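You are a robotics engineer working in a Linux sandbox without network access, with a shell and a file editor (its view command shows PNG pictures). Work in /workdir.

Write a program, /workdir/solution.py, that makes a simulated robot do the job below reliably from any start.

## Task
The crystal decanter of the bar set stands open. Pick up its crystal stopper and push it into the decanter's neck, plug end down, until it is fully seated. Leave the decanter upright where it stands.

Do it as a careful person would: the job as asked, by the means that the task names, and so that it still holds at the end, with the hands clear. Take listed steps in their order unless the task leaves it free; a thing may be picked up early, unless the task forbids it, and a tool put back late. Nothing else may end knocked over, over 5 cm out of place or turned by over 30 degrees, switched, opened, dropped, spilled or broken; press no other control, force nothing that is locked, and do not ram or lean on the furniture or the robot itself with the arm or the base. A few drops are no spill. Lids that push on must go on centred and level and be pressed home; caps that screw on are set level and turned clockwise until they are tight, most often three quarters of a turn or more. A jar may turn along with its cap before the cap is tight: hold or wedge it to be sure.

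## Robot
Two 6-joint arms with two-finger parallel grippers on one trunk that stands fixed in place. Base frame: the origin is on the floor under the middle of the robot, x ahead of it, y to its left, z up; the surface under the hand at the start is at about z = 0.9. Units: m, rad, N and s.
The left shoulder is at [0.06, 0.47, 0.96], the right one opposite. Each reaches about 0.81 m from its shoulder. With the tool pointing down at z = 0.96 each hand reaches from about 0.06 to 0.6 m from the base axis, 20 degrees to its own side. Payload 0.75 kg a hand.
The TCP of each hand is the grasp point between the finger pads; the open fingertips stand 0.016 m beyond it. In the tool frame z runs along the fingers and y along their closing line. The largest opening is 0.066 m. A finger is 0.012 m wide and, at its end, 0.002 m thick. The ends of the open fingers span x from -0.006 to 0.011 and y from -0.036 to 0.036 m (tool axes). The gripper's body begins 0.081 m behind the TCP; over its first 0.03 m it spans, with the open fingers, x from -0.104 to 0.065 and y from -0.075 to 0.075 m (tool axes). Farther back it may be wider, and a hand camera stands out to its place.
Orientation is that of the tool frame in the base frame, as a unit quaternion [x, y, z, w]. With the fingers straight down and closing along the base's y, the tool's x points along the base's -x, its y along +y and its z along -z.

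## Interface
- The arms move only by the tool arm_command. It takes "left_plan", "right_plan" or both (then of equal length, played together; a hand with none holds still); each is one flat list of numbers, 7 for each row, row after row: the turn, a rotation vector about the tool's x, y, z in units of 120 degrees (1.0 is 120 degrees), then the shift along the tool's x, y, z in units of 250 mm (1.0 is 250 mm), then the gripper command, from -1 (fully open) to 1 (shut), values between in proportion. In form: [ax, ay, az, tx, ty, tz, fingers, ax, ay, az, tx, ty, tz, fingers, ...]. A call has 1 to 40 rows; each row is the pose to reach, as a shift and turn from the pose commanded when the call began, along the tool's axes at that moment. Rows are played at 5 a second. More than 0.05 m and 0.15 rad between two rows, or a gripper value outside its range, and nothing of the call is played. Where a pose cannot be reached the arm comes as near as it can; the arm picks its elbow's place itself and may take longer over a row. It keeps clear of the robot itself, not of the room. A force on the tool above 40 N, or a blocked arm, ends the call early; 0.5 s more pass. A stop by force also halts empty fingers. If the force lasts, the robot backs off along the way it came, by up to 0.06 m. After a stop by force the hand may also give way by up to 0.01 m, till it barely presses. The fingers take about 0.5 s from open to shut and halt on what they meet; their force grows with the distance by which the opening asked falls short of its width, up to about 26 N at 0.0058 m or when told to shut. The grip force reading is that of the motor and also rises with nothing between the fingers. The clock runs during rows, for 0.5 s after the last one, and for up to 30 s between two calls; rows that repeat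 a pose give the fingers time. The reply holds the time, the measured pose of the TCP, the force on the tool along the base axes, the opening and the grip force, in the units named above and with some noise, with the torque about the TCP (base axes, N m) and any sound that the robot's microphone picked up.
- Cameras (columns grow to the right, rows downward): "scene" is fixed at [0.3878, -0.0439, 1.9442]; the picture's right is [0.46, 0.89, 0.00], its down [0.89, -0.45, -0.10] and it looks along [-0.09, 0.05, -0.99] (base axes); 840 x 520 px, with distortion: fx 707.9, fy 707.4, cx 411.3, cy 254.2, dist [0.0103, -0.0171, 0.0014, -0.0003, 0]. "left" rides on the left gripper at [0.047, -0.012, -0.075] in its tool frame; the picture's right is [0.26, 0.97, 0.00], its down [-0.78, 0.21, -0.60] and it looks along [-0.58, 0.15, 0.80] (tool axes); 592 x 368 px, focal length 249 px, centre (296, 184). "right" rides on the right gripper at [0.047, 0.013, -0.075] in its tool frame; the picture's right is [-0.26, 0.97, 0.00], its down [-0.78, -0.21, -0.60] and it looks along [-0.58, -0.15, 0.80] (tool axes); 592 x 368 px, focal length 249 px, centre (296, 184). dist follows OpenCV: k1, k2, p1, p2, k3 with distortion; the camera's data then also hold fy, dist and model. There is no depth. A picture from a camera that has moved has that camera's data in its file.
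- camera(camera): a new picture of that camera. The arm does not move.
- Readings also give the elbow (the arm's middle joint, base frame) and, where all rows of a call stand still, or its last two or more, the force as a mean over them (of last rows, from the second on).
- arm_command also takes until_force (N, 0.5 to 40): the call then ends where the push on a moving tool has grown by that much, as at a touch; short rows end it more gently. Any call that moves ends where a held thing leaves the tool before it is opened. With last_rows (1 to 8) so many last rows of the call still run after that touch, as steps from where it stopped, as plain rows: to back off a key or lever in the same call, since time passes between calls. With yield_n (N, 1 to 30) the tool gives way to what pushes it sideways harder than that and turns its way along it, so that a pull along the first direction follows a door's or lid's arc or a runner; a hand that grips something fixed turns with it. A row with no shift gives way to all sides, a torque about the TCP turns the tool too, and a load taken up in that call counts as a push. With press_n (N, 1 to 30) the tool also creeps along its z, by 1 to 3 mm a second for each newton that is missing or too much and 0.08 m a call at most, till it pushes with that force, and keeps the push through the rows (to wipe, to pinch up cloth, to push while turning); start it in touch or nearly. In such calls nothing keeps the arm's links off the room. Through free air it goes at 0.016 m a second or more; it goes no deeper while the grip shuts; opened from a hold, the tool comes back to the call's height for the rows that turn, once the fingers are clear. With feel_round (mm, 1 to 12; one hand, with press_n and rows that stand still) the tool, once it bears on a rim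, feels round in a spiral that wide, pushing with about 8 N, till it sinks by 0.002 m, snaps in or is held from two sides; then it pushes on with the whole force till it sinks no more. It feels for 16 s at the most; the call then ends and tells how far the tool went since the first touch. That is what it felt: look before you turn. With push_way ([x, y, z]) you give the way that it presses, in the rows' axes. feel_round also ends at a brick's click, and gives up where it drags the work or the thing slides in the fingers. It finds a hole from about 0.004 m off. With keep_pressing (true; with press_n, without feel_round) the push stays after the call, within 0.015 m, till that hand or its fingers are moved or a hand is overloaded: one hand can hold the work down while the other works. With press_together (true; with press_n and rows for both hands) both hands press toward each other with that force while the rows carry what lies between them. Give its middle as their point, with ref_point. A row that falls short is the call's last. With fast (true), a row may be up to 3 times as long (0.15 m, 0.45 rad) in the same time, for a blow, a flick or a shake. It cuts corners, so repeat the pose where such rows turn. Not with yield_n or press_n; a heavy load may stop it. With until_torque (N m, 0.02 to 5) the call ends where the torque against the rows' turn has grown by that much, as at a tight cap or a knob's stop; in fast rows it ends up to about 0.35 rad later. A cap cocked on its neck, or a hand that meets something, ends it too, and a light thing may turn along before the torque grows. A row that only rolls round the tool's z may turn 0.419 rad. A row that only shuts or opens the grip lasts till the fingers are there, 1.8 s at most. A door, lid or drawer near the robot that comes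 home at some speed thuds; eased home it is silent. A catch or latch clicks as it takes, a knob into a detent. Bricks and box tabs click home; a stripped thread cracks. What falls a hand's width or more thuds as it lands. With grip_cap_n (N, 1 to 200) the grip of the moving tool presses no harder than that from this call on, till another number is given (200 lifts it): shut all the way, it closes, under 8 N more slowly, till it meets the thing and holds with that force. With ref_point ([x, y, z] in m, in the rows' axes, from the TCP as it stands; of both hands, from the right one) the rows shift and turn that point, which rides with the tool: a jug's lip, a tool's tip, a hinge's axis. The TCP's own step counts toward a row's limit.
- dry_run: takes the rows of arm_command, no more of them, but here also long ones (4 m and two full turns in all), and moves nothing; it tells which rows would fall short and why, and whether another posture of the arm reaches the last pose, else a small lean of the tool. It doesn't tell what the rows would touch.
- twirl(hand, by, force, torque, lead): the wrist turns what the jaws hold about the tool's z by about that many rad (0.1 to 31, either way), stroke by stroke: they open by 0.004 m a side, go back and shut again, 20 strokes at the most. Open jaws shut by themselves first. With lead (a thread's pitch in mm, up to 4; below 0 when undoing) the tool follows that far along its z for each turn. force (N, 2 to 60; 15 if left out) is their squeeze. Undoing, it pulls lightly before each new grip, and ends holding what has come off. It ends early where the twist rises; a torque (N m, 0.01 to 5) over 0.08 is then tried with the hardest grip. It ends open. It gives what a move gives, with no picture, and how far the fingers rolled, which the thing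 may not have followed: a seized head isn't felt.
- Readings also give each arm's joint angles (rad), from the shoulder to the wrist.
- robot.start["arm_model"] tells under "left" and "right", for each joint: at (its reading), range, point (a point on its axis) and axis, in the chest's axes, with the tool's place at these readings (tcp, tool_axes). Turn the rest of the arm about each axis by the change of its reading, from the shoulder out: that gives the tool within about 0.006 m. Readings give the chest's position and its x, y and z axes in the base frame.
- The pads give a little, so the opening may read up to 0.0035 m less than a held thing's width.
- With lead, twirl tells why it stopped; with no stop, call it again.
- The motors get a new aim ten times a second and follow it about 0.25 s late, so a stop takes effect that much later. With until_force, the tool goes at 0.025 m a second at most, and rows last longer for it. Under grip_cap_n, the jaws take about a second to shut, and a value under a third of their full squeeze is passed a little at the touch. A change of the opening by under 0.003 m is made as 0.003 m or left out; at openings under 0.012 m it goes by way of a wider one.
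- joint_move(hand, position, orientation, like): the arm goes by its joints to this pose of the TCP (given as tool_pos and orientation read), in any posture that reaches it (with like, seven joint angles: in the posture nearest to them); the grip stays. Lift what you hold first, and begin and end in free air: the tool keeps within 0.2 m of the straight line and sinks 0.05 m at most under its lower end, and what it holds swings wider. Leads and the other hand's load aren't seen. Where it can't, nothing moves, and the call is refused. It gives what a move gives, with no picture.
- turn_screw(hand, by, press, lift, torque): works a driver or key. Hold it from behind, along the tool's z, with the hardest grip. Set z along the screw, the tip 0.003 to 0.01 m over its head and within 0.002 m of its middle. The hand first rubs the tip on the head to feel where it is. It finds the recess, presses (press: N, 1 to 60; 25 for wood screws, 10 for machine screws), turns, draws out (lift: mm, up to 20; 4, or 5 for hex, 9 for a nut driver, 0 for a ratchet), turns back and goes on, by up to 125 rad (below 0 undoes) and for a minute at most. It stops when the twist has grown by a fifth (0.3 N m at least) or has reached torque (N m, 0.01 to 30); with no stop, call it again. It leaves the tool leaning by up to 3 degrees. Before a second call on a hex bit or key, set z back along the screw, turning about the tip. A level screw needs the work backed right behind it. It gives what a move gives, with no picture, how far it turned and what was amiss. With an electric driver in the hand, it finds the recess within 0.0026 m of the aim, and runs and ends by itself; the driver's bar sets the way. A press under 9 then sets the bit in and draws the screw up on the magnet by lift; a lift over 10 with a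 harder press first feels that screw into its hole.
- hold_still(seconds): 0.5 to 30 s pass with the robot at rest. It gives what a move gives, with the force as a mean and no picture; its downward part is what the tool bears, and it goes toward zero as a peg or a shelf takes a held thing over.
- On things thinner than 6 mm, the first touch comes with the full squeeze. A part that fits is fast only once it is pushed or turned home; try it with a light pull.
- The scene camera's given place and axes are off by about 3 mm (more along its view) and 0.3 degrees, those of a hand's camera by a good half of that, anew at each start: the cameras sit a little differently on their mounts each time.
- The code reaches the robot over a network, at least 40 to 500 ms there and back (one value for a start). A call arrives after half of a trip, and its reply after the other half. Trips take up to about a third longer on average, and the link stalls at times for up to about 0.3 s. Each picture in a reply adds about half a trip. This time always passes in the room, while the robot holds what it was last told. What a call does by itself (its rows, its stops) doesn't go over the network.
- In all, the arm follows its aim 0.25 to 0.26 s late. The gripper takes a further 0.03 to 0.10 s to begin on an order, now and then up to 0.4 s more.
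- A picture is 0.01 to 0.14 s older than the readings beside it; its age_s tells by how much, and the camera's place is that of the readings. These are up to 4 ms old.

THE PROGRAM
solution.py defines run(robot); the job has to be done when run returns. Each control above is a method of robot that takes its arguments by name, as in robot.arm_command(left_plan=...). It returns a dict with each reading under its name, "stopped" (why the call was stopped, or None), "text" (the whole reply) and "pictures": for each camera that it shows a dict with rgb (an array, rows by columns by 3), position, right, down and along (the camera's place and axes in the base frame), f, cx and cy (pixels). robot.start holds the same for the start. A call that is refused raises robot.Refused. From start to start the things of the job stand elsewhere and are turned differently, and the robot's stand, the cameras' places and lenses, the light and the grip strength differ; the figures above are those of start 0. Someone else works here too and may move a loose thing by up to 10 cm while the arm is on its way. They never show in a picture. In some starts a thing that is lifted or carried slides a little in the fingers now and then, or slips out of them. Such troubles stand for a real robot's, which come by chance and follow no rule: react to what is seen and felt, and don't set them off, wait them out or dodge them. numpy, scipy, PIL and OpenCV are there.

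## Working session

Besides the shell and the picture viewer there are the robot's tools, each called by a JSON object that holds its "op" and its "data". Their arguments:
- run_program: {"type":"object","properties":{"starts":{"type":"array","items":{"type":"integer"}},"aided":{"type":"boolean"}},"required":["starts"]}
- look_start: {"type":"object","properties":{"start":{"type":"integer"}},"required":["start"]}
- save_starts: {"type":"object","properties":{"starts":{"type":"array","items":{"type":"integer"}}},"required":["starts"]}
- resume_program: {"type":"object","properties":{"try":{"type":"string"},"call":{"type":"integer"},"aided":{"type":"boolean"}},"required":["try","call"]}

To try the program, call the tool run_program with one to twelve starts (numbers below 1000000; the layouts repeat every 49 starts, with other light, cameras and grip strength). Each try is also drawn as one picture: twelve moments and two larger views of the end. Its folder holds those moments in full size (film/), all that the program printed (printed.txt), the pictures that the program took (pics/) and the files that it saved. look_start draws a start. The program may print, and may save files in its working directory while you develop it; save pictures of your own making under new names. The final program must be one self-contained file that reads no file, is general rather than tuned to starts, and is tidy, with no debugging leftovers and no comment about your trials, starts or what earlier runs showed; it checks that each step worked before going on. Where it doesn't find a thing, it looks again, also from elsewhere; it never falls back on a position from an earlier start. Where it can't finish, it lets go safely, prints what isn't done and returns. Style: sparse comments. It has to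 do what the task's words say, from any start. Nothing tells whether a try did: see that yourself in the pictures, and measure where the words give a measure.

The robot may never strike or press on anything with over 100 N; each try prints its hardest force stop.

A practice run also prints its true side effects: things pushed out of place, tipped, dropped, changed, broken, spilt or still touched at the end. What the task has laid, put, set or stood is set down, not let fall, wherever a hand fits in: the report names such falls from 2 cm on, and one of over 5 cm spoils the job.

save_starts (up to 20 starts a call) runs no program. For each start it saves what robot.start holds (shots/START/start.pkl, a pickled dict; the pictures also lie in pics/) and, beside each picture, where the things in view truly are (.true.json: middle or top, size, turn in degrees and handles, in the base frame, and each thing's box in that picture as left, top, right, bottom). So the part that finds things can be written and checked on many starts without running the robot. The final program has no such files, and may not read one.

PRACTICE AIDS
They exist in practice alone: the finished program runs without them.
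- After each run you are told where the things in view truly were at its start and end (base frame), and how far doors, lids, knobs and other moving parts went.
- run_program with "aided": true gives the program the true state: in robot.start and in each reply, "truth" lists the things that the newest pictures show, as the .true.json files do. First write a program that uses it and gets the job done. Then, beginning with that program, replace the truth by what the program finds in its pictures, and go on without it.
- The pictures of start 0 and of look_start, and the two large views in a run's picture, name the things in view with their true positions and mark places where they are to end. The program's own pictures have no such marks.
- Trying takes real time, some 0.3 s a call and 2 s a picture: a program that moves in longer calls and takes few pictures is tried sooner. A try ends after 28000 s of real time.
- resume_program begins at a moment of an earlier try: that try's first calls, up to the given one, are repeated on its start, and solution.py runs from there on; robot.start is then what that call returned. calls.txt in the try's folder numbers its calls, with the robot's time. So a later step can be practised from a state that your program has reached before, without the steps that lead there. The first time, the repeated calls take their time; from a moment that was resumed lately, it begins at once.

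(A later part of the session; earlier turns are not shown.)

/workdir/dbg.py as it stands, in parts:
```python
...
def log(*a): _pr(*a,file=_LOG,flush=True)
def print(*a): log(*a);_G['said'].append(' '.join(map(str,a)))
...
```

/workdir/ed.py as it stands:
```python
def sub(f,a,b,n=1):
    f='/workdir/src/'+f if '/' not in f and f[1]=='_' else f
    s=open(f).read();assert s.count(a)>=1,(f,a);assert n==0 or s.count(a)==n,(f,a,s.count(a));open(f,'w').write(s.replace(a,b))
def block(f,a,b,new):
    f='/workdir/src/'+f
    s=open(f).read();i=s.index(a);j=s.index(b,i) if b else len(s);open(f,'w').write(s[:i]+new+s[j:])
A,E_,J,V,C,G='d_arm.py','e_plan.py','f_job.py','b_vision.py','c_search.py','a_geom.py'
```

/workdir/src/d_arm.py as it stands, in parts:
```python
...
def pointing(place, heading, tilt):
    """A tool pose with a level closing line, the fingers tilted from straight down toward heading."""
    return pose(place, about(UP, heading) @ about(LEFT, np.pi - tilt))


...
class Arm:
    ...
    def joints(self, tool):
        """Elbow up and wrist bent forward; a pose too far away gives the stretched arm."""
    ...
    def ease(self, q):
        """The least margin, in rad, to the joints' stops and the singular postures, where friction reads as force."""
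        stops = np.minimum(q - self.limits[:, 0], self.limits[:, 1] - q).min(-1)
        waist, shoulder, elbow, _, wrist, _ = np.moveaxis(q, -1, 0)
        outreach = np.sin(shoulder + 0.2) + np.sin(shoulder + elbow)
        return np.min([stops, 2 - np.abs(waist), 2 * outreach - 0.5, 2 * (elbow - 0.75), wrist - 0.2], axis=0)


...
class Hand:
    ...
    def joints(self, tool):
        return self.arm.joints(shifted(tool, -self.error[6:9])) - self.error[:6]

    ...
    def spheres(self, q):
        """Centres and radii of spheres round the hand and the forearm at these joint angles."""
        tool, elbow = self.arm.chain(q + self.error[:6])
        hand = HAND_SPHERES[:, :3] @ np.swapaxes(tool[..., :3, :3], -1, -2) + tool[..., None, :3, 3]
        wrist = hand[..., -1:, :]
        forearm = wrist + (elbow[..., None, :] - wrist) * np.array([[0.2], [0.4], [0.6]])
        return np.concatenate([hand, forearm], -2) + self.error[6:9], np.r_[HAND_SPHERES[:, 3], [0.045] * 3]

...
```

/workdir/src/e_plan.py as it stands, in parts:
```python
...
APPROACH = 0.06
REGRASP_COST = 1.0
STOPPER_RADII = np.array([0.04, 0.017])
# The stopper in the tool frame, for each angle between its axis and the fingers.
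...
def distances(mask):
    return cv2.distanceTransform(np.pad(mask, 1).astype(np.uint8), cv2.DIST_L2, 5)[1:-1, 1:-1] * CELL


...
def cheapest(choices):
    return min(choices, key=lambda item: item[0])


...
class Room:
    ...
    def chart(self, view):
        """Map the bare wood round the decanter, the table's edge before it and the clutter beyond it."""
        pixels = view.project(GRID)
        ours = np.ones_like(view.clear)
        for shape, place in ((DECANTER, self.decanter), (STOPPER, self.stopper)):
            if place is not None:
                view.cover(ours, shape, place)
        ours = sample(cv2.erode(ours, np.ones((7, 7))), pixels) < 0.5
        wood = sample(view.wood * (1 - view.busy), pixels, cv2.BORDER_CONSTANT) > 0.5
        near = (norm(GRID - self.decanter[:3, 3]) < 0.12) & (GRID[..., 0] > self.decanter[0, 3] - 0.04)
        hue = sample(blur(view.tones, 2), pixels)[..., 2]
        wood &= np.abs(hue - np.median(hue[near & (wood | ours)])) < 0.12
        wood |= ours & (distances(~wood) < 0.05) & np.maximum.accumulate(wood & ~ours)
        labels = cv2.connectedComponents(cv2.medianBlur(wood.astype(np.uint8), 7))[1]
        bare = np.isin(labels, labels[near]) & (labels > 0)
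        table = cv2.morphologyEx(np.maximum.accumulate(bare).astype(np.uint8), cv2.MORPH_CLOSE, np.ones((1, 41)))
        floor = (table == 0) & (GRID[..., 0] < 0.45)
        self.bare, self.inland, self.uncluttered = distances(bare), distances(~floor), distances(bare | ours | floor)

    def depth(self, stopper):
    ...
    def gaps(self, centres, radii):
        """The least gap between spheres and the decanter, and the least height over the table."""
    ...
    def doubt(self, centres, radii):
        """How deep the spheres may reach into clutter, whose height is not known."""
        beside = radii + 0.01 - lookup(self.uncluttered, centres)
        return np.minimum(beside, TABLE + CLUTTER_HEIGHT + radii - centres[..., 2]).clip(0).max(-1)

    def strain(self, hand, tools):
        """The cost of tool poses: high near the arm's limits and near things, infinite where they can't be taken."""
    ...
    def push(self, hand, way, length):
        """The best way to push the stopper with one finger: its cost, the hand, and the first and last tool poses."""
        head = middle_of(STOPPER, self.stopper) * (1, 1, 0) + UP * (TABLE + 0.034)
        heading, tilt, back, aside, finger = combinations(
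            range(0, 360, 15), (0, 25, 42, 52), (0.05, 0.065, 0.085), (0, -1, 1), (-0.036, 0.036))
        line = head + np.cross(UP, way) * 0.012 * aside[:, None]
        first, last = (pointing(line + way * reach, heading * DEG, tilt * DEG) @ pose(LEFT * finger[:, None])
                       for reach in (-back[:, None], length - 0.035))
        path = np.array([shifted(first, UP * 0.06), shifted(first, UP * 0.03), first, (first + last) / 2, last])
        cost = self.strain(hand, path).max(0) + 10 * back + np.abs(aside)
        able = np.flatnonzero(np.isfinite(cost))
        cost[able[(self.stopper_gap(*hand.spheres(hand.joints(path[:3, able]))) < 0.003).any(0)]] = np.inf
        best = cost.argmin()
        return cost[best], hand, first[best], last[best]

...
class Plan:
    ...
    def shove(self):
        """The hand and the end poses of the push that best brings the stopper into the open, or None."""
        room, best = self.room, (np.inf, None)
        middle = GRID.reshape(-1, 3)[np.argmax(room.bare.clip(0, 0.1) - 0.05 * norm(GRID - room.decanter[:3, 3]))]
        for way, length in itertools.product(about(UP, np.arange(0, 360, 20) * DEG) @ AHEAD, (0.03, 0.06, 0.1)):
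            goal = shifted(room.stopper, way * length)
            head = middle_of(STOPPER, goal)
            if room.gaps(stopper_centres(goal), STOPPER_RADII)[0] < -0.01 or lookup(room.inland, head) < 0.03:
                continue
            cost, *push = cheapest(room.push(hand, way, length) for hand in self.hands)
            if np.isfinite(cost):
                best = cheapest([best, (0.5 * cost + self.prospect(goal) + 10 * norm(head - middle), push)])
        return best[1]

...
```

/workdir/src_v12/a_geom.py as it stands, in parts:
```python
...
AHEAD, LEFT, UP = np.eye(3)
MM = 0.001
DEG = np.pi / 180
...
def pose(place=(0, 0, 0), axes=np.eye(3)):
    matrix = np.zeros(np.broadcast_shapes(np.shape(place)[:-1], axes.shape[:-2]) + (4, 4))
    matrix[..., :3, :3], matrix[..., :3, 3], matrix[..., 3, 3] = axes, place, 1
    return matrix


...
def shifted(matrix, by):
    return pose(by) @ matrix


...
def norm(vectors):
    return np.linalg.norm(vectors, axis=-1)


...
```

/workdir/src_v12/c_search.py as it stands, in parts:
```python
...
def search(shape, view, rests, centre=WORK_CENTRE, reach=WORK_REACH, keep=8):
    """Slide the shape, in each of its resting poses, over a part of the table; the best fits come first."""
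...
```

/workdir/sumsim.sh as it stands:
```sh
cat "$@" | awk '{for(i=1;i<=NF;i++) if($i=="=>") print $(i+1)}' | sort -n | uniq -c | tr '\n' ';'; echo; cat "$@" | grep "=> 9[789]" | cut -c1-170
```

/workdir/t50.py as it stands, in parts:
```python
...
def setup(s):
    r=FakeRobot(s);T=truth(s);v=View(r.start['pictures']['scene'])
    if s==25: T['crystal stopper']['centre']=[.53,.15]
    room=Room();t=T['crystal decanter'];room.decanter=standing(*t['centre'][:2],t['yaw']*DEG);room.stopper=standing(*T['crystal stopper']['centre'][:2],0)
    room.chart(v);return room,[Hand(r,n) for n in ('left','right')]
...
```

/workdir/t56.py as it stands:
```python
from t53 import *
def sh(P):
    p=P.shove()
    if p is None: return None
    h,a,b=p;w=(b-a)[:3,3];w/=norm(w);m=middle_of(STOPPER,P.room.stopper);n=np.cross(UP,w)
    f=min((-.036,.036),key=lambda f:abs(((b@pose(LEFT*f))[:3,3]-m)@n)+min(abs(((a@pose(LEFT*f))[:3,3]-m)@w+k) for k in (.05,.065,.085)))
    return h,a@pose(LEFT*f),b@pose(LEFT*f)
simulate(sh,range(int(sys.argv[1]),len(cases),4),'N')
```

```bash
cd /workdir && for s in 44 42; do echo "## $s"; grep "TRUE sto\|== nudge" runs/061_start$s/log.txt | sed 's/ dec .*//; s/array//g' | uniq | grep -B1 -A1 nudge | cut -c1-140; done
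```

```text
## 44
    TRUE sto [0.526, -0.049, 0.924] y-163.0 t65
== nudge t 92.5 call 35 left (([477.7,  33.5, 934. ]), 128) (([489.9, -35.4, 934. ]), 128)
    TRUE sto [0.538, -0.083, 0.924] y-154.0 t65
== nudge t 179.9 call 63 right (([ 570. , -140.6,  934. ]), 128) (([585.6, -51.9, 934. ]), 128)
    TRUE sto [0.544, -0.019, 0.924] y-112.0 t65
== nudge t 245.3 call 82 left (([431.2,  -9.3, 934. ]), 128) (([491.2,  -9.3, 934. ]), 128)
    TRUE sto [0.562, -0.018, 0.924] y-104.0 t65
== nudge t 304.5 call 100 left (([502.6,   9.4, 934. ]), 138) (([559. ,  29.9, 934. ]), 138)
    TRUE sto [0.573, -0.019, 0.924] y-101.0 t66
== nudge t 361.2 call 118 left (([512.8,   7.6, 934. ]), 138) (([569.2,  28.1, 934. ]), 138)
    TRUE sto [0.574, -0.024, 0.924] y-90.0 t67
== nudge t 415.6 call 136 left (([513.8,  10.9, 934. ]), 138) (([573.8,  10.9, 934. ]), 138)
    TRUE sto [0.573, -0.029, 0.924] y-78.0 t67
== nudge t 471.4 call 154 right (([ 616.9, -100. ,  934. ]), 128) (([586.9, -48. , 934. ]), 128)
    TRUE sto [0.567, -0.004, 0.924] y-100.0 t65
== nudge t 534.5 call 173 left (([498.6,  36.8, 934. ]), 138) (([558.6,  36.8, 934. ]), 138)
    TRUE sto [0.573, -0.013, 0.924] y-84.0 t65
== nudge t 590.4 call 191 left (([513.1,   9.6, 934. ]), 138) (([569.4,  30.1, 934. ]), 138)
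    TRUE sto [0.595, 0.002, 0.924] y-70.0 t65
== nudge t 645.1 call 209 left (([531.3,  13.4, 934. ]), 128) (([587.7,  33.9, 934. ]), 128)
    TRUE sto [0.615, 0.008, 0.925] y-67.0 t62
== nudge t 701.5 call 227 left (([636.5, 121.7, 934. ]), 128) (([596.5,  52.4, 934. ]), 128)
    TRUE sto [0.613, -0.013, 0.927] y-23.0 t60
## 42
    TRUE sto [0.48, -0.081, 0.924] y-155.0 t65
== nudge t 113.8 call 46 left (([377.1, -58.3, 934. ]), 128) (([437.1, -58.3, 934. ]), 128)
    TRUE sto [0.49, -0.1, 0.926] y175.0 t61
== nudge t 164.4 call 64 left (([491.3,   5. , 934. ]), 128) (([521.3, -47. , 934. ]), 128)
    TRUE sto [0.486, -0.113, 0.926] y160.0 t61
== nudge t 213.5 call 82 left (([504. , -21.3, 934. ]), 128) (([534. , -73.3, 934. ]), 128)
    TRUE sto [0.485, -0.129, 0.927] y150.0 t64
== nudge t 1038.2 call 377 left (([485.4, -49.8, 934. ]), 128) (([531.4, -88.3, 934. ]), 128)
    TRUE sto [0.5, -0.146, 0.926] y114.0 t59
== nudge t 1163.3 call 417 right (([ 556.1, -209.3,  934. ]), 128) (([578.7, -81.2, 934. ]), 128)
    TRUE sto [0.5, -0.146, 0.926] y114.0 t59
```

```bash
cd /workdir && cat > t57.py <<'E'
from t50 import *
import re
for s in (22,44,14,33,27,19,9,30,35,18,42):
    room,hands=setup(s);L=open(f'runs/061_start{s}/log.txt').read().split('\n')
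    for i,l in enumerate(L):
        if not l.startswith('== nudge'): continue
        h=hands['right' in l];A=[np.array([float(x) for x in m.split(',')]) for m in re.findall(r'\[([^\]]*)\]',l)];lean=int(re.findall(r'\]\), (\d+)',l)[0])
        m=[x for x in L[:i] if 'identify S' in x or 'fit pick' in x]
        idn=[x for x in L[:i] if 'identify S' in x and x.count('[')==3][-1];head=np.array([float(x) for x in re.findall(r'\[([^\]]*)\]',idn)[-1].split()])*MM
        a,b=A[0]*MM,A[1]*MM;w=(b-a)/norm(b-a);n=np.cross(UP,w);best=None
        for hd,f in itertools.product(range(0,360,15),(-.036,.036)):
            t=pointing(a,hd*DEG,(180-lean)*DEG);p=(t@pose(-LEFT*f))[:3,3]-head
            e=min(abs(p@w+k) for k in (.05,.065,.085))+min(abs(p@n-k) for k in (0,.012,-.012))
            path=np.array([shifted(t,UP*.06),t,shifted(t,b-a)]);c=room.strain(h,path).max()
            if h.arm.ease(h.joints(t))>0.05 and (best is None or e<best[0]): best=(e,hd,c,room.doubt(*h.spheres(h.joints(path))).max(),room.gaps(*h.spheres(h.joints(path)))[0].min())
        bad=any('passed its limit' in x for x in L[i:i+6])
        print(s,h.name[0],'err %.0f heading %d cost %.1f doubt %.0f gap %.0f'%(best[0]*1e3,best[1],best[2],best[3]*1e3,best[4]*1e3),'STOP' if bad else '')
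E
python t57.py; python - <<'E'
import cv2,glob,numpy as np
ims=[]
for s,c in ((9,35),(42,418)):
    F=sorted(glob.glob(f'/workdir/runs/061_start{s}/pics/*scene.png'))
    print(len(F),[f[-13:-10] for f in F])
E
```

```text
22 l err 0 heading 330 cost inf doubt 3 gap 4 
22 r err 0 heading 90 cost 6.2 doubt 44 gap 21 
44 l err 0 heading 270 cost 0.6 doubt 0 gap 23 
44 r err 0 heading 75 cost 6.1 doubt 40 gap 15 
44 l err 0 heading 270 cost 0.3 doubt 0 gap 33 
44 l err 0 heading 330 cost 0.9 doubt 0 gap 17 
44 l err 0 heading 330 cost 0.8 doubt 0 gap 18 
44 l err 0 heading 330 cost 0.6 doubt 0 gap 22 
44 r err 0 heading 75 cost inf doubt 40 gap 15 
44 l err 0 heading 345 cost 0.2 doubt 0 gap 38 
44 l err 0 heading 330 cost 0.7 doubt 0 gap 20 
44 l err 0 heading 345 cost 0.5 doubt 0 gap 23 
44 l err 0 heading 0 cost 2.3 doubt 25 gap 54 
14 l err 0 heading 270 cost 0.9 doubt 1 gap 17 
33 l err 0 heading 315 cost 4.4 doubt 34 gap 24 
27 r err 0 heading 90 cost 7.9 doubt 44 gap 9 
27 l err 0 heading 270 cost 2.3 doubt 0 gap 10 
27 l err 0 heading 270 cost 1.4 doubt 0 gap 13 
27 l err 0 heading 330 cost inf doubt 0 gap 5 
27 r err 0 heading 75 cost 5.8 doubt 42 gap 17 
19 l err 0 heading 315 cost 3.7 doubt 34 gap 14 
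19 r err 0 heading 90 cost inf doubt 44 gap 8 
19 l err 0 heading 255 cost 2.7 doubt 9 gap 9 
19 r err 0 heading 90 cost inf doubt 40 gap 8 
9 l err 0 heading 315 cost 3.7 doubt 34 gap 18 STOP
30 l err 0 heading 330 cost 1.5 doubt 9 gap 14 
30 r err 0 heading 75 cost 7.9 doubt 44 gap 9 
35 l err 0 heading 270 cost 1.8 doubt 20 gap 23 
35 r err 0 heading 105 cost 8.4 doubt 44 gap 10 
18 l err 0 heading 300 cost 4.5 doubt 34 gap 16 
18 l err 0 heading 285 cost 6.7 doubt 40 gap 19 
42 l err 0 heading 270 cost inf doubt 20 gap 8 
42 l err 0 heading 330 cost 5.5 doubt 34 gap 11 
42 l err 0 heading 300 cost 7.1 doubt 40 gap 21 
42 l err 0 heading 300 cost inf doubt 40 gap 8 
42 r err 0 heading 90 cost 8.5 doubt 44 gap 27 STOP
13 ['000', '002', '011', '027', '038', '047', '060', '063', '071', '085', '087', '109', '112']
34 ['000', '002', '012', '028', '039', '051', '054', '064', '075', '077', '086', '097', '099', '107', '117', '119', '129', '131', '134', '167', '169', '172', '292', '295', '417', '420', '425', '434', '436', '439', '466', '473', '475', '478']
```

```bash
cd /workdir && sed -i 's/    room,hands=setup(s);L=/    room,hands=setup(s);room.uncluttered=room.uncluttered-distances(room.uncluttered==0);L=/' t57.py && sed -i "s/room.doubt(\*h.spheres(h.joints(path))).max()/room.doubt(*h.spheres(h.joints(path))).max(),room.doubt(h.spheres(h.joints(path))[0][:,8:],h.spheres(h.joints(path))[1][8:]).max()/; s/gap %.0f/body %.0f/" t57.py && python t57.py | awk '$10>20'; python - <<'E'
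import cv2,glob,numpy as np
ims=[cv2.imread(f'/workdir/runs/061_start{s}/pics/{n}_scene.png')[150:520,330:840] for s,n in ((9,'047'),(9,'060'),(42,'417'),(42,'420'))]
cv2.imwrite('/workdir/pics/a.jpg',np.vstack([np.hstack(ims[:2]),np.hstack(ims[2:])]))
E
```

```text
22 r err 0 heading 90 cost 22.3 doubt 84 body 84 
44 r err 0 heading 75 cost 12.3 doubt 60 body 45 
44 r err 0 heading 75 cost inf doubt 81 body 80 
44 l err 0 heading 0 cost 7.4 doubt 48 body 0 
33 l err 0 heading 315 cost 9.6 doubt 55 body 28 
27 r err 0 heading 90 cost 20.1 doubt 80 body 80 
27 r err 0 heading 75 cost 20.3 doubt 81 body 75 
19 l err 0 heading 315 cost 14.5 doubt 68 body 28 
19 r err 0 heading 90 cost inf doubt 82 body 82 
19 r err 0 heading 90 cost inf doubt 70 body 70 
9 l err 0 heading 315 cost 15.2 doubt 70 body 28 STOP
30 r err 0 heading 75 cost 24.8 doubt 89 body 84 
35 r err 0 heading 105 cost 31.2 doubt 100 body 100 
18 l err 0 heading 300 cost 12.0 doubt 60 body 28 
18 l err 0 heading 285 cost 19.1 doubt 75 body 65 
42 l err 0 heading 330 cost 14.2 doubt 63 body 25 
42 l err 0 heading 300 cost 26.6 doubt 89 body 65 
42 l err 0 heading 300 cost inf doubt 89 body 65 
42 r err 0 heading 90 cost 35.9 doubt 104 body 104 STOP
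```

View /workdir/pics/a.jpg

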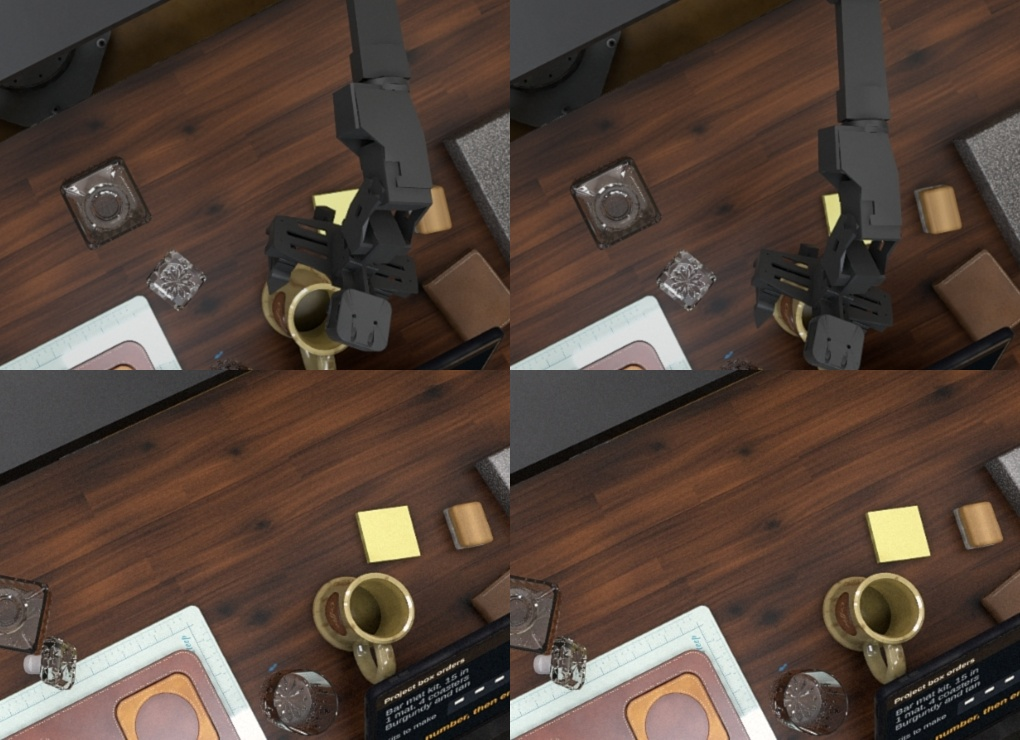

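```bash
cd /workdir && cat > /tmp/e.py <<'E'
from ed import *
sub(E_,'''        self.bare, self.inland, self.uncluttered = distances(bare), distances(~floor), distances(bare | ours | floor)
''','''        clutter = ~(bare | ours | floor)
        self.bare, self.inland = distances(bare), distances(~floor)
        self.uncluttered = distances(~clutter) - distances(clutter)
''')
sub(E_,"            if np.isfinite(cost):\n                best = cheapest([best","            if cost < WORST_PUSH:\n                best = cheapest([best")
sub(E_,"REGRASP_COST = 1.0\n","REGRASP_COST, WORST_PUSH = 1.0, 30.0\n")
E
PYTHONPATH=. python /tmp/e.py; export OMP_NUM_THREADS=1 OPENBLAS_NUM_THREADS=1; (python t56.py 1 > sM1.txt & python t56.py 3 > sM3.txt; wait); bash sumsim.sh sM?.txt
```

```text
     69 1;     12 2;      3 3;      2 4;      1 5;      1 10;      1 98;     10 99;
N 41 s9 D(0.40 0.01) 108@14 L66 => 99  l280/86 r0/33 r0/29 r100/45 l280/67 r80/117 l0/57 l280/37 19s
N 45 s12 D(0.42 -0.06) 118@6 L180 => 99  l300/23 r100/66 l0/33 l340/33 r100/21 l320/13 9s
N 125 s29 D(0.44 0.05) 87@1 L66 => 99  1s
N 137 s31 D(0.50 -0.18) 120@64 L180 => 99  l240/20 3s
N 177 s42 D(0.41 -0.14) 134@23 L0 => 99  l280/41 r60/27 4s
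N 181 s43 D(0.43 -0.09) 122@49 L90 => 99  l20/92 l20/37 6s
N 197 s48 D(0.45 0.02) 118@54 L66 => 98  l20/102 l20/16 l20/10 l40/28 l60/31 l40/23 l60/46 l240/37 l60/17 l60/19 28s
N 7 s2 D(0.48 -0.14) 80@67 L180 => 99  l340/28 2s
N 11 s2 D(0.48 -0.14) 87@47 L56 => 99  l320/28 2s
N 15 s3 D(0.50 0.04) 105@74 L66 => 99  l40/44 l320/23 l300/14 l260/49 l300/30 l320/42 14s
N 95 s23 D(0.47 -0.02) 124@58 L66 => 99  l20/56 l20/29 l20/37 l40/17 l40/1 l40/30 l60/32 l60/27 l280/11 24s
```

```bash
cd /workdir && export OMP_NUM_THREADS=1 OPENBLAS_NUM_THREADS=1; sed -i 's#src_v7#src_v12#' t26.py; (python t26.py old > o0.txt & python t26.py new > o1.txt; wait); wc -l o0.txt o1.txt; diff o0.txt o1.txt | head -20
```

```text
  49 o0.txt
  49 o1.txt
  98 total
10c10
< 9  | l tilt 45 ease 0.68 => tilt 45 cost 0.3 elbow 1.11
---
> 9  | l tilt 40 ease 0.70 => tilt 40 cost 0.2 elbow 0.98
```

```bash
cd /workdir && sed -i 's/(0.5 \* cost + self.prospect/(0.25 * cost + self.prospect/' src/e_plan.py && export OMP_NUM_THREADS=1 OPENBLAS_NUM_THREADS=1; (python t56.py 1 > sM1.txt & python t56.py 3 > sM3.txt; wait); bash sumsim.sh sM?.txt
```

```text
     71 1;     11 2;      5 3;      1 4;      1 6;      1 9;      1 98;      8 99;
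N 45 s12 D(0.42 -0.06) 118@6 L180 => 99  l300/23 r100/66 l0/33 l340/33 r100/21 l320/13 9s
N 125 s29 D(0.44 0.05) 87@1 L66 => 99  1s
N 137 s31 D(0.50 -0.18) 120@64 L180 => 99  l240/20 3s
N 177 s42 D(0.41 -0.14) 134@23 L0 => 99  l280/41 r60/27 4s
N 181 s43 D(0.43 -0.09) 122@49 L90 => 99  l20/92 l20/37 5s
N 197 s48 D(0.45 0.02) 118@54 L66 => 98  l20/102 l40/16 l40/10 l60/28 l80/61 l240/53 l60/76 l240/37 l60/17 l240/89 30s
N 7 s2 D(0.48 -0.14) 80@67 L180 => 99  l340/28 2s
N 11 s2 D(0.48 -0.14) 87@47 L56 => 99  l320/28 2s
N 95 s23 D(0.47 -0.02) 124@58 L66 => 99  l20/56 l20/29 l20/37 l240/17 l260/1 l240/30 l0/32 20s
```

```bash
cd /workdir && cat > t58.py <<'E'
import re,glob,sys,numpy as np
R=[]
for f in sorted(glob.glob('runs/%s_*/log.txt'%sys.argv[1])):
    L=open(f).read().split('\n');T=lambda x:(lambda m:np.array(eval(m[1])+[float(m[2]),float(m[3])]))(re.search(r'sto (\[.*?\]) y(\S+) t(\S+)',x))
    for i,l in enumerate(L):
        if not l.startswith('== nudge') or any('Trouble' in x for x in L[i:i+6]): continue
        A=[np.array([float(x) for x in m.split(',')]) for m in re.findall(r'\[([^\]]*)\]',l)]
        b=T([x for x in L[:i] if 'TRUE sto' in x][-1]);j=next(k for k in range(i,len(L)) if L[k].startswith('== survey'));a=T([x for x in L[:j+12] if 'TRUE sto' in x][-1])
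        w=(A[1]-A[0])[:2];n=np.linalg.norm(w);w/=n;d=(a-b)[:2]*1000
        ln=min((abs(n-(bk+k-35)),k) for bk in (50,65,85) for k in (30,60,100))[1]
        print(f[9:16],l.split()[6][0],'travel %.0f ~len %d moved %.0f lat %.0f dyaw %.0f tilt %.0f>%.0f'%(n,ln,d@w,d[1]*w[0]-d[0]*w[1],(a[3]-b[3]+180)%360-180,b[4],a[4]))
E
python t58.py 061 | sort -k6,6n
```

```text
start18 l travel 60 ~len 30 moved 36 lat -4 dyaw 16 tilt 0>57
start27 l travel 60 ~len 30 moved 16 lat -3 dyaw 0 tilt 65>65
start27 l travel 60 ~len 30 moved 20 lat -9 dyaw -14 tilt 65>66
start27 l travel 60 ~len 30 moved 20 lat 5 dyaw 18 tilt 65>65
start27 r travel 60 ~len 30 moved 17 lat -2 dyaw 4 tilt 66>67
start27 r travel 60 ~len 30 moved 37 lat 9 dyaw 19 tilt 65>65
start30 r travel 80 ~len 30 moved 60 lat 4 dyaw 5 tilt 65>90
start42 l travel 60 ~len 30 moved 10 lat -19 dyaw -30 tilt 65>61
start42 l travel 60 ~len 30 moved 13 lat -9 dyaw -10 tilt 61>64
start42 l travel 60 ~len 30 moved 22 lat -3 dyaw -36 tilt 64>59
start42 l travel 60 ~len 30 moved 9 lat -10 dyaw -15 tilt 61>61
start44 l travel 60 ~len 30 moved -1 lat -5 dyaw 11 tilt 66>67
start44 l travel 60 ~len 30 moved -1 lat -5 dyaw 12 tilt 67>67
start44 l travel 60 ~len 30 moved 10 lat -5 dyaw 3 tilt 65>66
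start44 l travel 60 ~len 30 moved 18 lat 1 dyaw 8 tilt 65>65
start44 l travel 60 ~len 30 moved 21 lat -1 dyaw 3 tilt 65>62
start44 l travel 60 ~len 30 moved 26 lat 7 dyaw 14 tilt 65>65
start44 l travel 60 ~len 30 moved 6 lat -9 dyaw 16 tilt 65>65
start44 l travel 80 ~len 30 moved 19 lat 9 dyaw 44 tilt 62>60
start44 r travel 60 ~len 30 moved 25 lat -7 dyaw -22 tilt 67>65
start14 l travel 90 ~len 60 moved 42 lat -28 dyaw -14 tilt 0>58
start18 l travel 100 ~len 60 moved 75 lat 17 dyaw 24 tilt 0>0
start19 l travel 70 ~len 60 moved 32 lat 7 dyaw 13 tilt 65>65
start19 r travel 90 ~len 60 moved 62 lat -11 dyaw 16 tilt 65>65
start22 l travel 70 ~len 60 moved 23 lat 5 dyaw -10 tilt 65>65
start30 l travel 70 ~len 60 moved 34 lat -4 dyaw -4 tilt 65>65
start33 l travel 70 ~len 60 moved 34 lat -5 dyaw -21 tilt 65>65
start35 l travel 70 ~len 60 moved 36 lat -0 dyaw -3 tilt 65>65
start44 l travel 70 ~len 60 moved 36 lat 6 dyaw 9 tilt 65>65
start44 r travel 90 ~len 60 moved 64 lat 5 dyaw 42 tilt 65>65
start19 l travel 150 ~len 100 moved 37 lat -27 dyaw -40 tilt 65>65
start19 r travel 130 ~len 100 moved 68 lat 28 dyaw 46 tilt 65>65
start22 r travel 150 ~len 100 moved 90 lat 17 dyaw 17 tilt 65>65
start35 r travel 130 ~len 100 moved 72 lat 11 dyaw 9 tilt 65>65
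```

```bash
cd /workdir && sed -i 's/length - 0.035))/length - 0.025))/; s/@ AHEAD, (0.03, 0.06, 0.1)):/@ AHEAD, (0.025, 0.055, 0.09)):/' src/e_plan.py && ./build.sh dbg.py dbg8.py && awk 'length>120' src/*.py; sed -n '/def push/,/def stands/p;/def prospect/,/def easiest/p' src/e_plan.py
```

```text
    def push(self, hand, way, length):
        """The best way to push the stopper with one finger: its cost, the hand, and the first and last tool poses."""
        head = middle_of(STOPPER, self.stopper) * (1, 1, 0) + UP * (TABLE + 0.034)
        heading, tilt, back, aside, finger = combinations(
            range(0, 360, 15), (0, 25, 42, 52), (0.05, 0.065, 0.085), (0, -1, 1), (-0.036, 0.036))
        line = head + np.cross(UP, way) * 0.012 * aside[:, None]
        first, last = (pointing(line + way * reach, heading * DEG, tilt * DEG) @ pose(LEFT * finger[:, None])
                       for reach in (-back[:, None], length - 0.025))
        path = np.array([shifted(first, UP * 0.06), shifted(first, UP * 0.03), first, (first + last) / 2, last])
        cost = self.strain(hand, path).max(0) + 10 * back + np.abs(aside)
        able = np.flatnonzero(np.isfinite(cost))
        cost[able[(self.stopper_gap(*hand.spheres(hand.joints(path[:3, able]))) < 0.003).any(0)]] = np.inf
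        best = cost.argmin()
        return cost[best], hand, first[best], last[best]

    def stands(self):
    def prospect(self, stopper):
        """The cost of a push that ends here: high if no grasp is likely, higher if no other turn would allow one."""
        head, turns = middle_of(STOPPER, stopper), np.arange(-180, 180, 20)
        spun = pose(head) @ turned(UP, turns * DEG) @ pose(-head) @ stopper
        able = np.isfinite(self.costs(spun)).any((0, 2))
        likely = np.average(able, weights=np.exp(-0.5 * (turns / 30) ** 2))
        return 15 * (1 - likely) + 20 * np.exp(-5 * able.mean()) + 40 * self.room.hazard(head)

    def shove(self):
        """The hand and the end poses of the push that best brings the stopper into the open, or None."""
        room, best = self.room, (np.inf, None)
        middle = GRID.reshape(-1, 3)[np.argmax(room.bare.clip(0, 0.1) - 0.05 * norm(GRID - room.decanter[:3, 3]))]
        for way, length in itertools.product(about(UP, np.arange(0, 360, 20) * DEG) @ AHEAD, (0.025, 0.055, 0.09)):
            goal = shifted(room.stopper, way * length)
            head = middle_of(STOPPER, goal)
            if room.gaps(stopper_centres(goal), STOPPER_RADII)[0] < -0.01 or lookup(room.inland, head) < 0.03:
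                continue
            cost, *push = cheapest(room.push(hand, way, length) for hand in self.hands)
            if cost < WORST_PUSH:
                best = cheapest([best, (0.25 * cost + self.prospect(goal) + 10 * norm(head - middle), push)])
        return best[1]

    def easiest(self, hand, extra):
```

{"op": "run_program", "data": {"starts": [42,44,21,24,26,29,43,40,12,37,32,6], "aided": true}}

```text
start 42: the program ran to its end; ended at 1545 s after 555 calls; force stops 0; side effects: none; picture: runs/062_start42/film.png
truly, at the start (base frame, m): crystal decanter middle [0.41, -0.143, 0.994], turned -36.0 degrees; crystal stopper middle [0.38, 0.2, 0.932], turned -90.0 degrees; sticky notes middle [0.535, 0.405, 0.905], turned -108.0 degrees; felt buffing block middle [0.575, 0.515, 0.916], turned -15.0 degrees; stoneware mug middle [0.632, 0.293, 0.955], turned -90.0 degrees
truly, at the end (base frame, m): crystal decanter middle [0.41, -0.143, 0.994], turned -36.0 degrees; sticky notes middle [0.535, 0.405, 0.905], turned -108.0 degrees; felt buffing block middle [0.575, 0.515, 0.916], turned -15.0 degrees
truly, parts that move: tablet lid turns from 0 (shut) to 126 (open) degrees: 126.5 at the start, 126.5 to 126.5 on the way, 126.5 at the end; space key slides from 0 (shut) to 2 (open) mm: -0 at the start, -0 to -0 on the way, -0 at the end
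sur; picL; DROP[0.48, -0.1, 0.94]; sur; (bad; nudL; ); sur; Trouble: forced.; sur; nudL; sur; nudL; sur; Trouble: no hand can get at the stopper.; sur; on_; picL; Trouble: the stopper is not where it was.; sur; on_; Trouble: no hand can get at the stopper.; sur; on_; picL; Trouble: the stopper is not where it was.; sur; on_; Trouble: the stopper can't be found.; sur; on_; Trouble: the stopper can't be found.; sur; on_; Trouble: the stopper can't be found.; Not done: the stopper is not seated in the decanter. | ([0.489, -0.136, 0.931], 71)

start 44: the program ran to its end; ended at 614 s after 232 calls; force stops 0; side effects: none; picture: runs/062_start44/film.png
truly, at the start (base frame, m): crystal decanter middle [0.424, -0.112, 0.994], turned 164.0 degrees; crystal stopper middle [0.48, 0.1, 0.932], turned -90.0 degrees
truly, at the end (base frame, m): crystal decanter middle [0.424, -0.112, 0.994], turned 164.0 degrees; crystal stopper middle [0.424, -0.112, 1.099], turned 15.0 degrees
truly, parts that move: tablet lid turns from 0 (shut) to 126 (open) degrees: 126.5 at the start, 126.5 to 126.5 on the way, 126.5 at the end; one key slides from 0 (shut) to 2 (open) mm: -0 at the start, -0 to -0 on the way, -0 at the end; two key slides from 0 (shut) to 2 (open) mm: -0 at the start, -0 to -0 on the way, -0 at the end; three key slides from 0 (shut) to 2 (open) mm: -0 at the start, -0 to -0 on the way, -0 at the end
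sur; picL; DROP[0.58, -0.07, 0.91]; sur; (bad; nudL; ); sur; Trouble: forced.; sur; nudR; sur; nudR; sur; nudL; sur; nudL; sur; picL; Trouble: the left arm is at the end of its reach.; setL; sur; picL; setL; picR; insR; v; preR; on_; The stopper is seated. | ([0.424, -0.112, 1.099], 0)

start 21: the program ran to its end; ended at 533 s after 276 calls; force stops 0; side effects: none; picture: runs/062_start21/film.png
truly, at the start (base frame, m): crystal decanter middle [0.446, -0.105, 0.994], turned 105.0 degrees; sticky notes middle [0.535, 0.405, 0.905], turned -108.0 degrees; crystal stopper middle [0.38, 0.2, 0.932], turned -90.0 degrees; felt buffing block middle [0.575, 0.515, 0.916], turned -15.0 degrees; stoneware mug middle [0.632, 0.293, 0.955], turned -90.0 degrees
truly, at the end (base frame, m): crystal decanter middle [0.446, -0.105, 0.994], turned 105.0 degrees; sticky notes middle [0.535, 0.405, 0.905], turned -108.0 degrees; crystal stopper middle [0.446, -0.105, 1.099], turned 45.0 degrees; felt buffing block middle [0.575, 0.515, 0.916], turned -15.0 degrees
truly, parts that move: tablet lid turns from 0 (shut) to 126 (open) degrees: 126.5 at the start, 126.5 to 126.5 on the way, 126.5 at the end; escape key slides from 0 (shut) to 2 (open) mm: -0 at the start, -0 to -0 on the way, -0 at the end; dim key slides from 0 (shut) to 2 (open) mm: -0 at the start, -0 to -0 on the way, -0 at the end; bright key slides from 0 (shut) to 2 (open) mm: -0 at the start, -0 to -0 on the way, -0 at the end; find key slides from 0 (shut) to 2 (open) mm: -0 at the start, -0 to -0 on the way, -0 at the end
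sur; picL; Trouble: the stopper slipped out of the fingers.; sur; picL; setL; Trouble: the stopper slipped out of the fingers.; sur; picL; setL; picR; Trouble: the stopper slid in the fingers.; sur; picR; insR; Trouble: the stopper slipped out of the fingers.; sur; picL; setL; sur; picL; setL; Trouble: the stopper slipped out of the fingers.; sur; picL; setL; picR; insR; v; preR; on_; The stopper is seated. | ([0.446, -0.105, 1.099], 0)

start 24: the program ran to its end; ended at 550 s after 243 calls; force stops 0; side effects: none; picture: runs/062_start24/film.png
truly, at the start (base frame, m): crystal decanter middle [0.446, -0.082, 0.994], turned -115.0 degrees; crystal stopper middle [0.48, 0.2, 0.932], turned -90.0 degrees; sticky notes middle [0.635, 0.405, 0.905], turned -108.0 degrees; felt buffing block middle [0.675, 0.515, 0.916], turned -15.0 degrees
truly, at the end (base frame, m): crystal decanter middle [0.446, -0.083, 0.994], turned -116.0 degrees; crystal stopper middle [0.446, -0.083, 1.099], turned -21.0 degrees
truly, parts that move: tablet lid turns from 0 (shut) to 126 (open) degrees: 126.5 at the start, 126.5 to 126.5 on the way, 126.5 at the end; escape key slides from 0 (shut) to 2 (open) mm: -0 at the start, -0 to -0 on the way, -0 at the end; dim key slides from 0 (shut) to 2 (open) mm: -0 at the start, -0 to -0 on the way, -0 at the end
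sur; picL; DROP[0.56, -0.05, 0.91]; sur; (bad; nudL; ); sur; Trouble: forced.; sur; nudL; sur; nudR; sur; nudL; sur; nudR; sur; nudL; sur; picL; Trouble: the left arm is at the end of its reach.; setL; picR; insR; v; preR; on_; The stopper is seated. | ([0.446, -0.083, 1.099], 0)

start 26: the program ran to its end; ended at 376 s after 164 calls; force stops 0; side effects: none; picture: runs/062_start26/film.png
truly, at the start (base frame, m): crystal decanter middle [0.401, -0.005, 0.994], turned -142.0 degrees; felt buffing block middle [0.625, 0.415, 0.916], turned -15.0 degrees; sticky notes middle [0.585, 0.305, 0.905], turned -108.0 degrees; crystal stopper middle [0.43, 0.1, 0.932], turned -90.0 degrees
truly, at the end (base frame, m): crystal decanter middle [0.401, -0.005, 0.994], turned -142.0 degrees
truly, parts that move: tablet lid turns from 0 (shut) to 126 (open) degrees: 126.5 at the start, 126.5 to 126.5 on the way, 126.5 at the end; one key slides from 0 (shut) to 2 (open) mm: -0 at the start, -0 to -0 on the way, -0 at the end; tab key slides from 0 (shut) to 2 (open) mm: -0 at the start, -0 to -0 on the way, -0 at the end; caps key slides from 0 (shut) to 2 (open) mm: -0 at the start, -0 to -0 on the way, -0 at the end
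sur; picL; DROP[0.55, 0.03, 0.92]; sur; (bad; nudL; ); sur; Trouble: forced.; sur; nudR; sur; nudL; sur; picL; setL; sur; picL; insL; v; preL; on_; The stopper is seated. | ([0.401, -0.005, 1.099], 0)

start 29: the program ran to its end; ended at 539 s after 219 calls; force stops 0; side effects: none; picture: runs/062_start29/film.png
truly, at the start (base frame, m): crystal decanter middle [0.436, 0.05, 0.994], turned 72.0 degrees; crystal stopper middle [0.48, 0.15, 0.932], turned -90.0 degrees
truly, at the end (base frame, m): crystal decanter middle [0.436, 0.05, 0.994], turned 72.0 degrees
truly, parts that move: tablet lid turns from 0 (shut) to 126 (open) degrees: 126.5 at the start, 126.5 to 126.5 on the way, 126.5 at the end; caps key slides from 0 (shut) to 2 (open) mm: -0 at the start, -0 to -0 on the way, -0 at the end; shift key slides from 0 (shut) to 2 (open) mm: -0 at the start, -0 to -0 on the way, -0 at the end
sur; picL; DROP[0.56, 0.1, 0.92]; sur; Trouble: forced.; sur; nudL; sur; nudL; sur; nudL; sur; nudL; sur; nudR; sur; nudL; sur; nudR; sur; Trouble: no hand can get at the stopper.; sur; on_; Trouble: no hand can get at the stopper.; sur; on_; Trouble: no hand can get at the stopper.; sur; on_; Trouble: no hand can get at the stopper.; sur; on_; Trouble: no hand can get at the stopper.; Not done: the stopper is not seated in the decanter. | ([0.621, 0.017, 0.929], 63)

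start 43: the program ran to its end; ended at 714 s after 308 calls; force stops 0; side effects: none; picture: runs/062_start43/film.png
truly, at the start (base frame, m): crystal decanter middle [0.434, -0.085, 0.994], turned -3.0 degrees; crystal stopper middle [0.43, 0.1, 0.932], turned -90.0 degrees; felt buffing block middle [0.625, 0.415, 0.916], turned -15.0 degrees; sticky notes middle [0.585, 0.305, 0.905], turned -108.0 degrees
truly, at the end (base frame, m): crystal decanter middle [0.434, -0.085, 0.994], turned -3.0 degrees; crystal stopper middle [0.434, -0.085, 1.099], turned -46.0 degrees
truly, parts that move: tablet lid turns from 0 (shut) to 126 (open) degrees: 126.5 at the start, 126.5 to 126.5 on the way, 126.5 at the end; bright key slides from 0 (shut) to 2 (open) mm: -0 at the start, -0 to -0 on the way, -0 at the end; find key slides from 0 (shut) to 2 (open) mm: -0 at the start, -0 to -0 on the way, -0 at the end; copy key slides from 0 (shut) to 2 (open) mm: -0 at the start, -0 to -0 on the way, -0 at the end; one key slides from 0 (shut) to 2 (open) mm: -0 at the start, -0 to -0 on the way, -0 at the end; two key slides from 0 (shut) to 2 (open) mm: -0 at the start, -0 to -0 on the way, -0 at the end; paste key slides from 0 (shut) to 2 (open) mm: -0 at the start, -0 to -0 on the way, -0 at the end; four key slides from 0 (shut) to 2 (open) mm: -0 at the start, -0 to -0 on the way, -0 at the end
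sur; picL; DROP[0.54, -0.03, 0.93]; sur; Trouble: forced.; sur; nudL; sur; nudL; sur; nudR; sur; nudL; sur; picL; setL; picR; insR; Trouble: the stopper slipped out of the fingers.; sur; picL; setL; sur; picR; Trouble: the stopper slid in the fingers.; sur; picR; setR; picR; insR; v; preR; on_; The stopper is seated. | ([0.434, -0.085, 1.099], 0)

start 40: the program ran to its end; ended at 476 s after 195 calls; force stops 0; side effects: none; picture: runs/062_start40/film.png
truly, at the start (base frame, m): crystal decanter middle [0.359, -0.136, 0.994], turned 124.0 degrees; crystal stopper middle [0.43, 0.1, 0.932], turned -90.0 degrees; felt buffing block middle [0.625, 0.415, 0.916], turned -15.0 degrees; sticky notes middle [0.585, 0.305, 0.905], turned -108.0 degrees
truly, at the end (base frame, m): crystal decanter middle [0.357, -0.14, 0.994], turned 125.0 degrees; crystal stopper middle [0.357, -0.14, 1.099], turned -15.0 degrees
truly, parts that move: tablet lid turns from 0 (shut) to 126 (open) degrees: 126.5 at the start, 126.5 to 126.5 on the way, 126.5 at the end
sur; picL; DROP[0.47, -0.12, 0.93]; sur; (bad; nudL; ); sur; Trouble: forced.; sur; nudR; sur; nudL; sur; picL; setL; sur; picL; setL; picR; insR; v; preR; on_; The stopper is seated. | ([0.357, -0.14, 1.099], 0)

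start 12: the program ran to its end; ended at 762 s after 271 calls; force stops 0; side effects: none; picture: runs/062_start12/film.png
truly, at the start (base frame, m): crystal decanter middle [0.422, -0.058, 0.994], turned 88.0 degrees; crystal stopper middle [0.43, 0.15, 0.932], turned -90.0 degrees
truly, at the end (base frame, m): crystal decanter middle [0.422, -0.058, 0.994], turned 88.0 degrees
truly, parts that move: tablet lid turns from 0 (shut) to 126 (open) degrees: 126.5 at the start, 126.5 to 126.5 on the way, 126.5 at the end; escape key slides from 0 (shut) to 2 (open) mm: -0 at the start, -0 to -0 on the way, -0 at the end
sur; picL; DROP[0.53, 0.01, 0.91]; sur; (bad; nudL; ); sur; Trouble: forced.; sur; nudL; sur; nudL; sur; nudR; sur; nudL; sur; nudR; sur; nudL; sur; nudL; sur; nudR; sur; Trouble: no hand can get at the stopper.; sur; on_; Trouble: no hand can get at the stopper.; sur; on_; Trouble: no hand can get at the stopper.; sur; on_; Trouble: no hand can get at the stopper.; sur; on_; Trouble: no hand can get at the stopper.; Not done: the stopper is not seated in the decanter. | ([0.518, -0.046, 0.924], 65)

start 37: the program ran to its end; ended at 466 s after 155 calls; force stops 0; side effects: none; picture: runs/062_start37/film.png
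truly, at the start (base frame, m): crystal decanter middle [0.42, -0.002, 0.994], turned -19.0 degrees; crystal stopper middle [0.48, 0.2, 0.932], turned -90.0 degrees
truly, at the end (base frame, m): crystal decanter middle [0.42, -0.002, 0.994], turned -19.0 degrees
truly, parts that move: tablet lid turns from 0 (shut) to 126 (open) degrees: 126.5 at the start, 126.5 to 126.5 on the way, 126.5 at the end
sur; picL; DROP[0.55, 0.07, 0.91]; sur; (bad; nudL; ); sur; Trouble: forced.; sur; Trouble: no hand can get at the stopper.; sur; on_; Trouble: no hand can get at the stopper.; sur; on_; Trouble: no hand can get at the stopper.; sur; on_; Trouble: no hand can get at the stopper.; sur; on_; Trouble: no hand can get at the stopper.; Not done: the stopper is not seated in the decanter. | ([0.507, -0.003, 0.924], 65)

start 32: the program ran to its end; ended at 1687 s after 586 calls; force stops 0; side effects: tumbler tipped; tumbler was pushed out of place; picture: runs/062_start32/film.png
truly, at the start (base frame, m): crystal decanter middle [0.456, -0.205, 0.994], turned 5.0 degrees; felt buffing block middle [0.625, 0.415, 0.916], turned -15.0 degrees; sticky notes middle [0.585, 0.305, 0.905], turned -108.0 degrees; crystal stopper middle [0.43, 0.1, 0.932], turned -90.0 degrees
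truly, at the end (base frame, m): crystal decanter middle [0.456, -0.205, 0.994], turned 5.0 degrees
truly, parts that move: tablet lid turns from 0 (shut) to 126 (open) degrees: 126.5 at the start, 126.5 to 126.5 on the way, 126.5 at the end; escape key slides from 0 (shut) to 2 (open) mm: -0 at the start, -0 to -0 on the way, -0 at the end; dim key slides from 0 (shut) to 2 (open) mm: -0 at the start, -0 to -0 on the way, -0 at the end; one key slides from 0 (shut) to 2 (open) mm: -0 at the start, -0 to -0 on the way, -0 at the end; copy key slides from 0 (shut) to 2 (open) mm: -0 at the start, -0 to -0 on the way, -0 at the end; paste key slides from 0 (shut) to 2 (open) mm: -0 at the start, -0 to -0 on the way, -0 at the end; find key slides from 0 (shut) to 2 (open) mm: -0 at the start, -0 to -0 on the way, -0 at the end; back key slides from 0 (shut) to 2 (open) mm: -0 at the start, -0 to -0 on the way, -0 at the end
sur; picR; DROP[0.52, -0.04, 0.94]; sur; (bad; nudL; ); sur; Trouble: forced.; sur; nudR; sur; nudR; sur; nudR; sur; Trouble: no hand can get at the stopper.; sur; on_; Trouble: no hand can get at the stopper.; sur; on_; nudR; sur; on_; picR; Trouble: the stopper is not where it was.; sur; on_; nudR; sur; on_; nudR; sur; on_; picR; Trouble: the stopper is not where it was.; sur; on_; Trouble: the stopper can't be found.; sur; on_; Trouble: the stopper can't be found.; sur; on_; Trouble: the stopper can't be found.; Not done: the stopper is not seated in the decanter. | ([0.606, -0.081, 0.933], 54)

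start 6: the program ran to its end; ended at 398 s after 164 calls; force stops 0; side effects: none; picture: runs/062_start6/film.png
truly, at the start (base frame, m): crystal decanter middle [0.331, -0.024, 0.994], turned -173.0 degrees; crystal stopper middle [0.38, 0.15, 0.932], turned -90.0 degrees; cut glass tumbler middle [0.628, -0.274, 0.958], turned -69.0 degrees
truly, at the end (base frame, m): crystal decanter middle [0.331, -0.024, 0.994], turned -173.0 degrees
truly, parts that move: tablet lid turns from 0 (shut) to 126 (open) degrees: 126.5 at the start, 126.5 to 126.5 on the way, 126.5 at the end; one key slides from 0 (shut) to 2 (open) mm: -0 at the start, -0 to -0 on the way, -0 at the end; two key slides from 0 (shut) to 2 (open) mm: -0 at the start, -0 to -0 on the way, -0 at the end
sur; picL; Trouble: the stopper slipped out of the fingers.; sur; picL; DROP[0.46, 0.02, 0.92]; sur; (bad; nudL; ); sur; Trouble: forced.; sur; nudR; sur; picL; setL; picL; insL; v; preL; on_; The stopper is seated. | ([0.331, -0.024, 1.099], 0)
```

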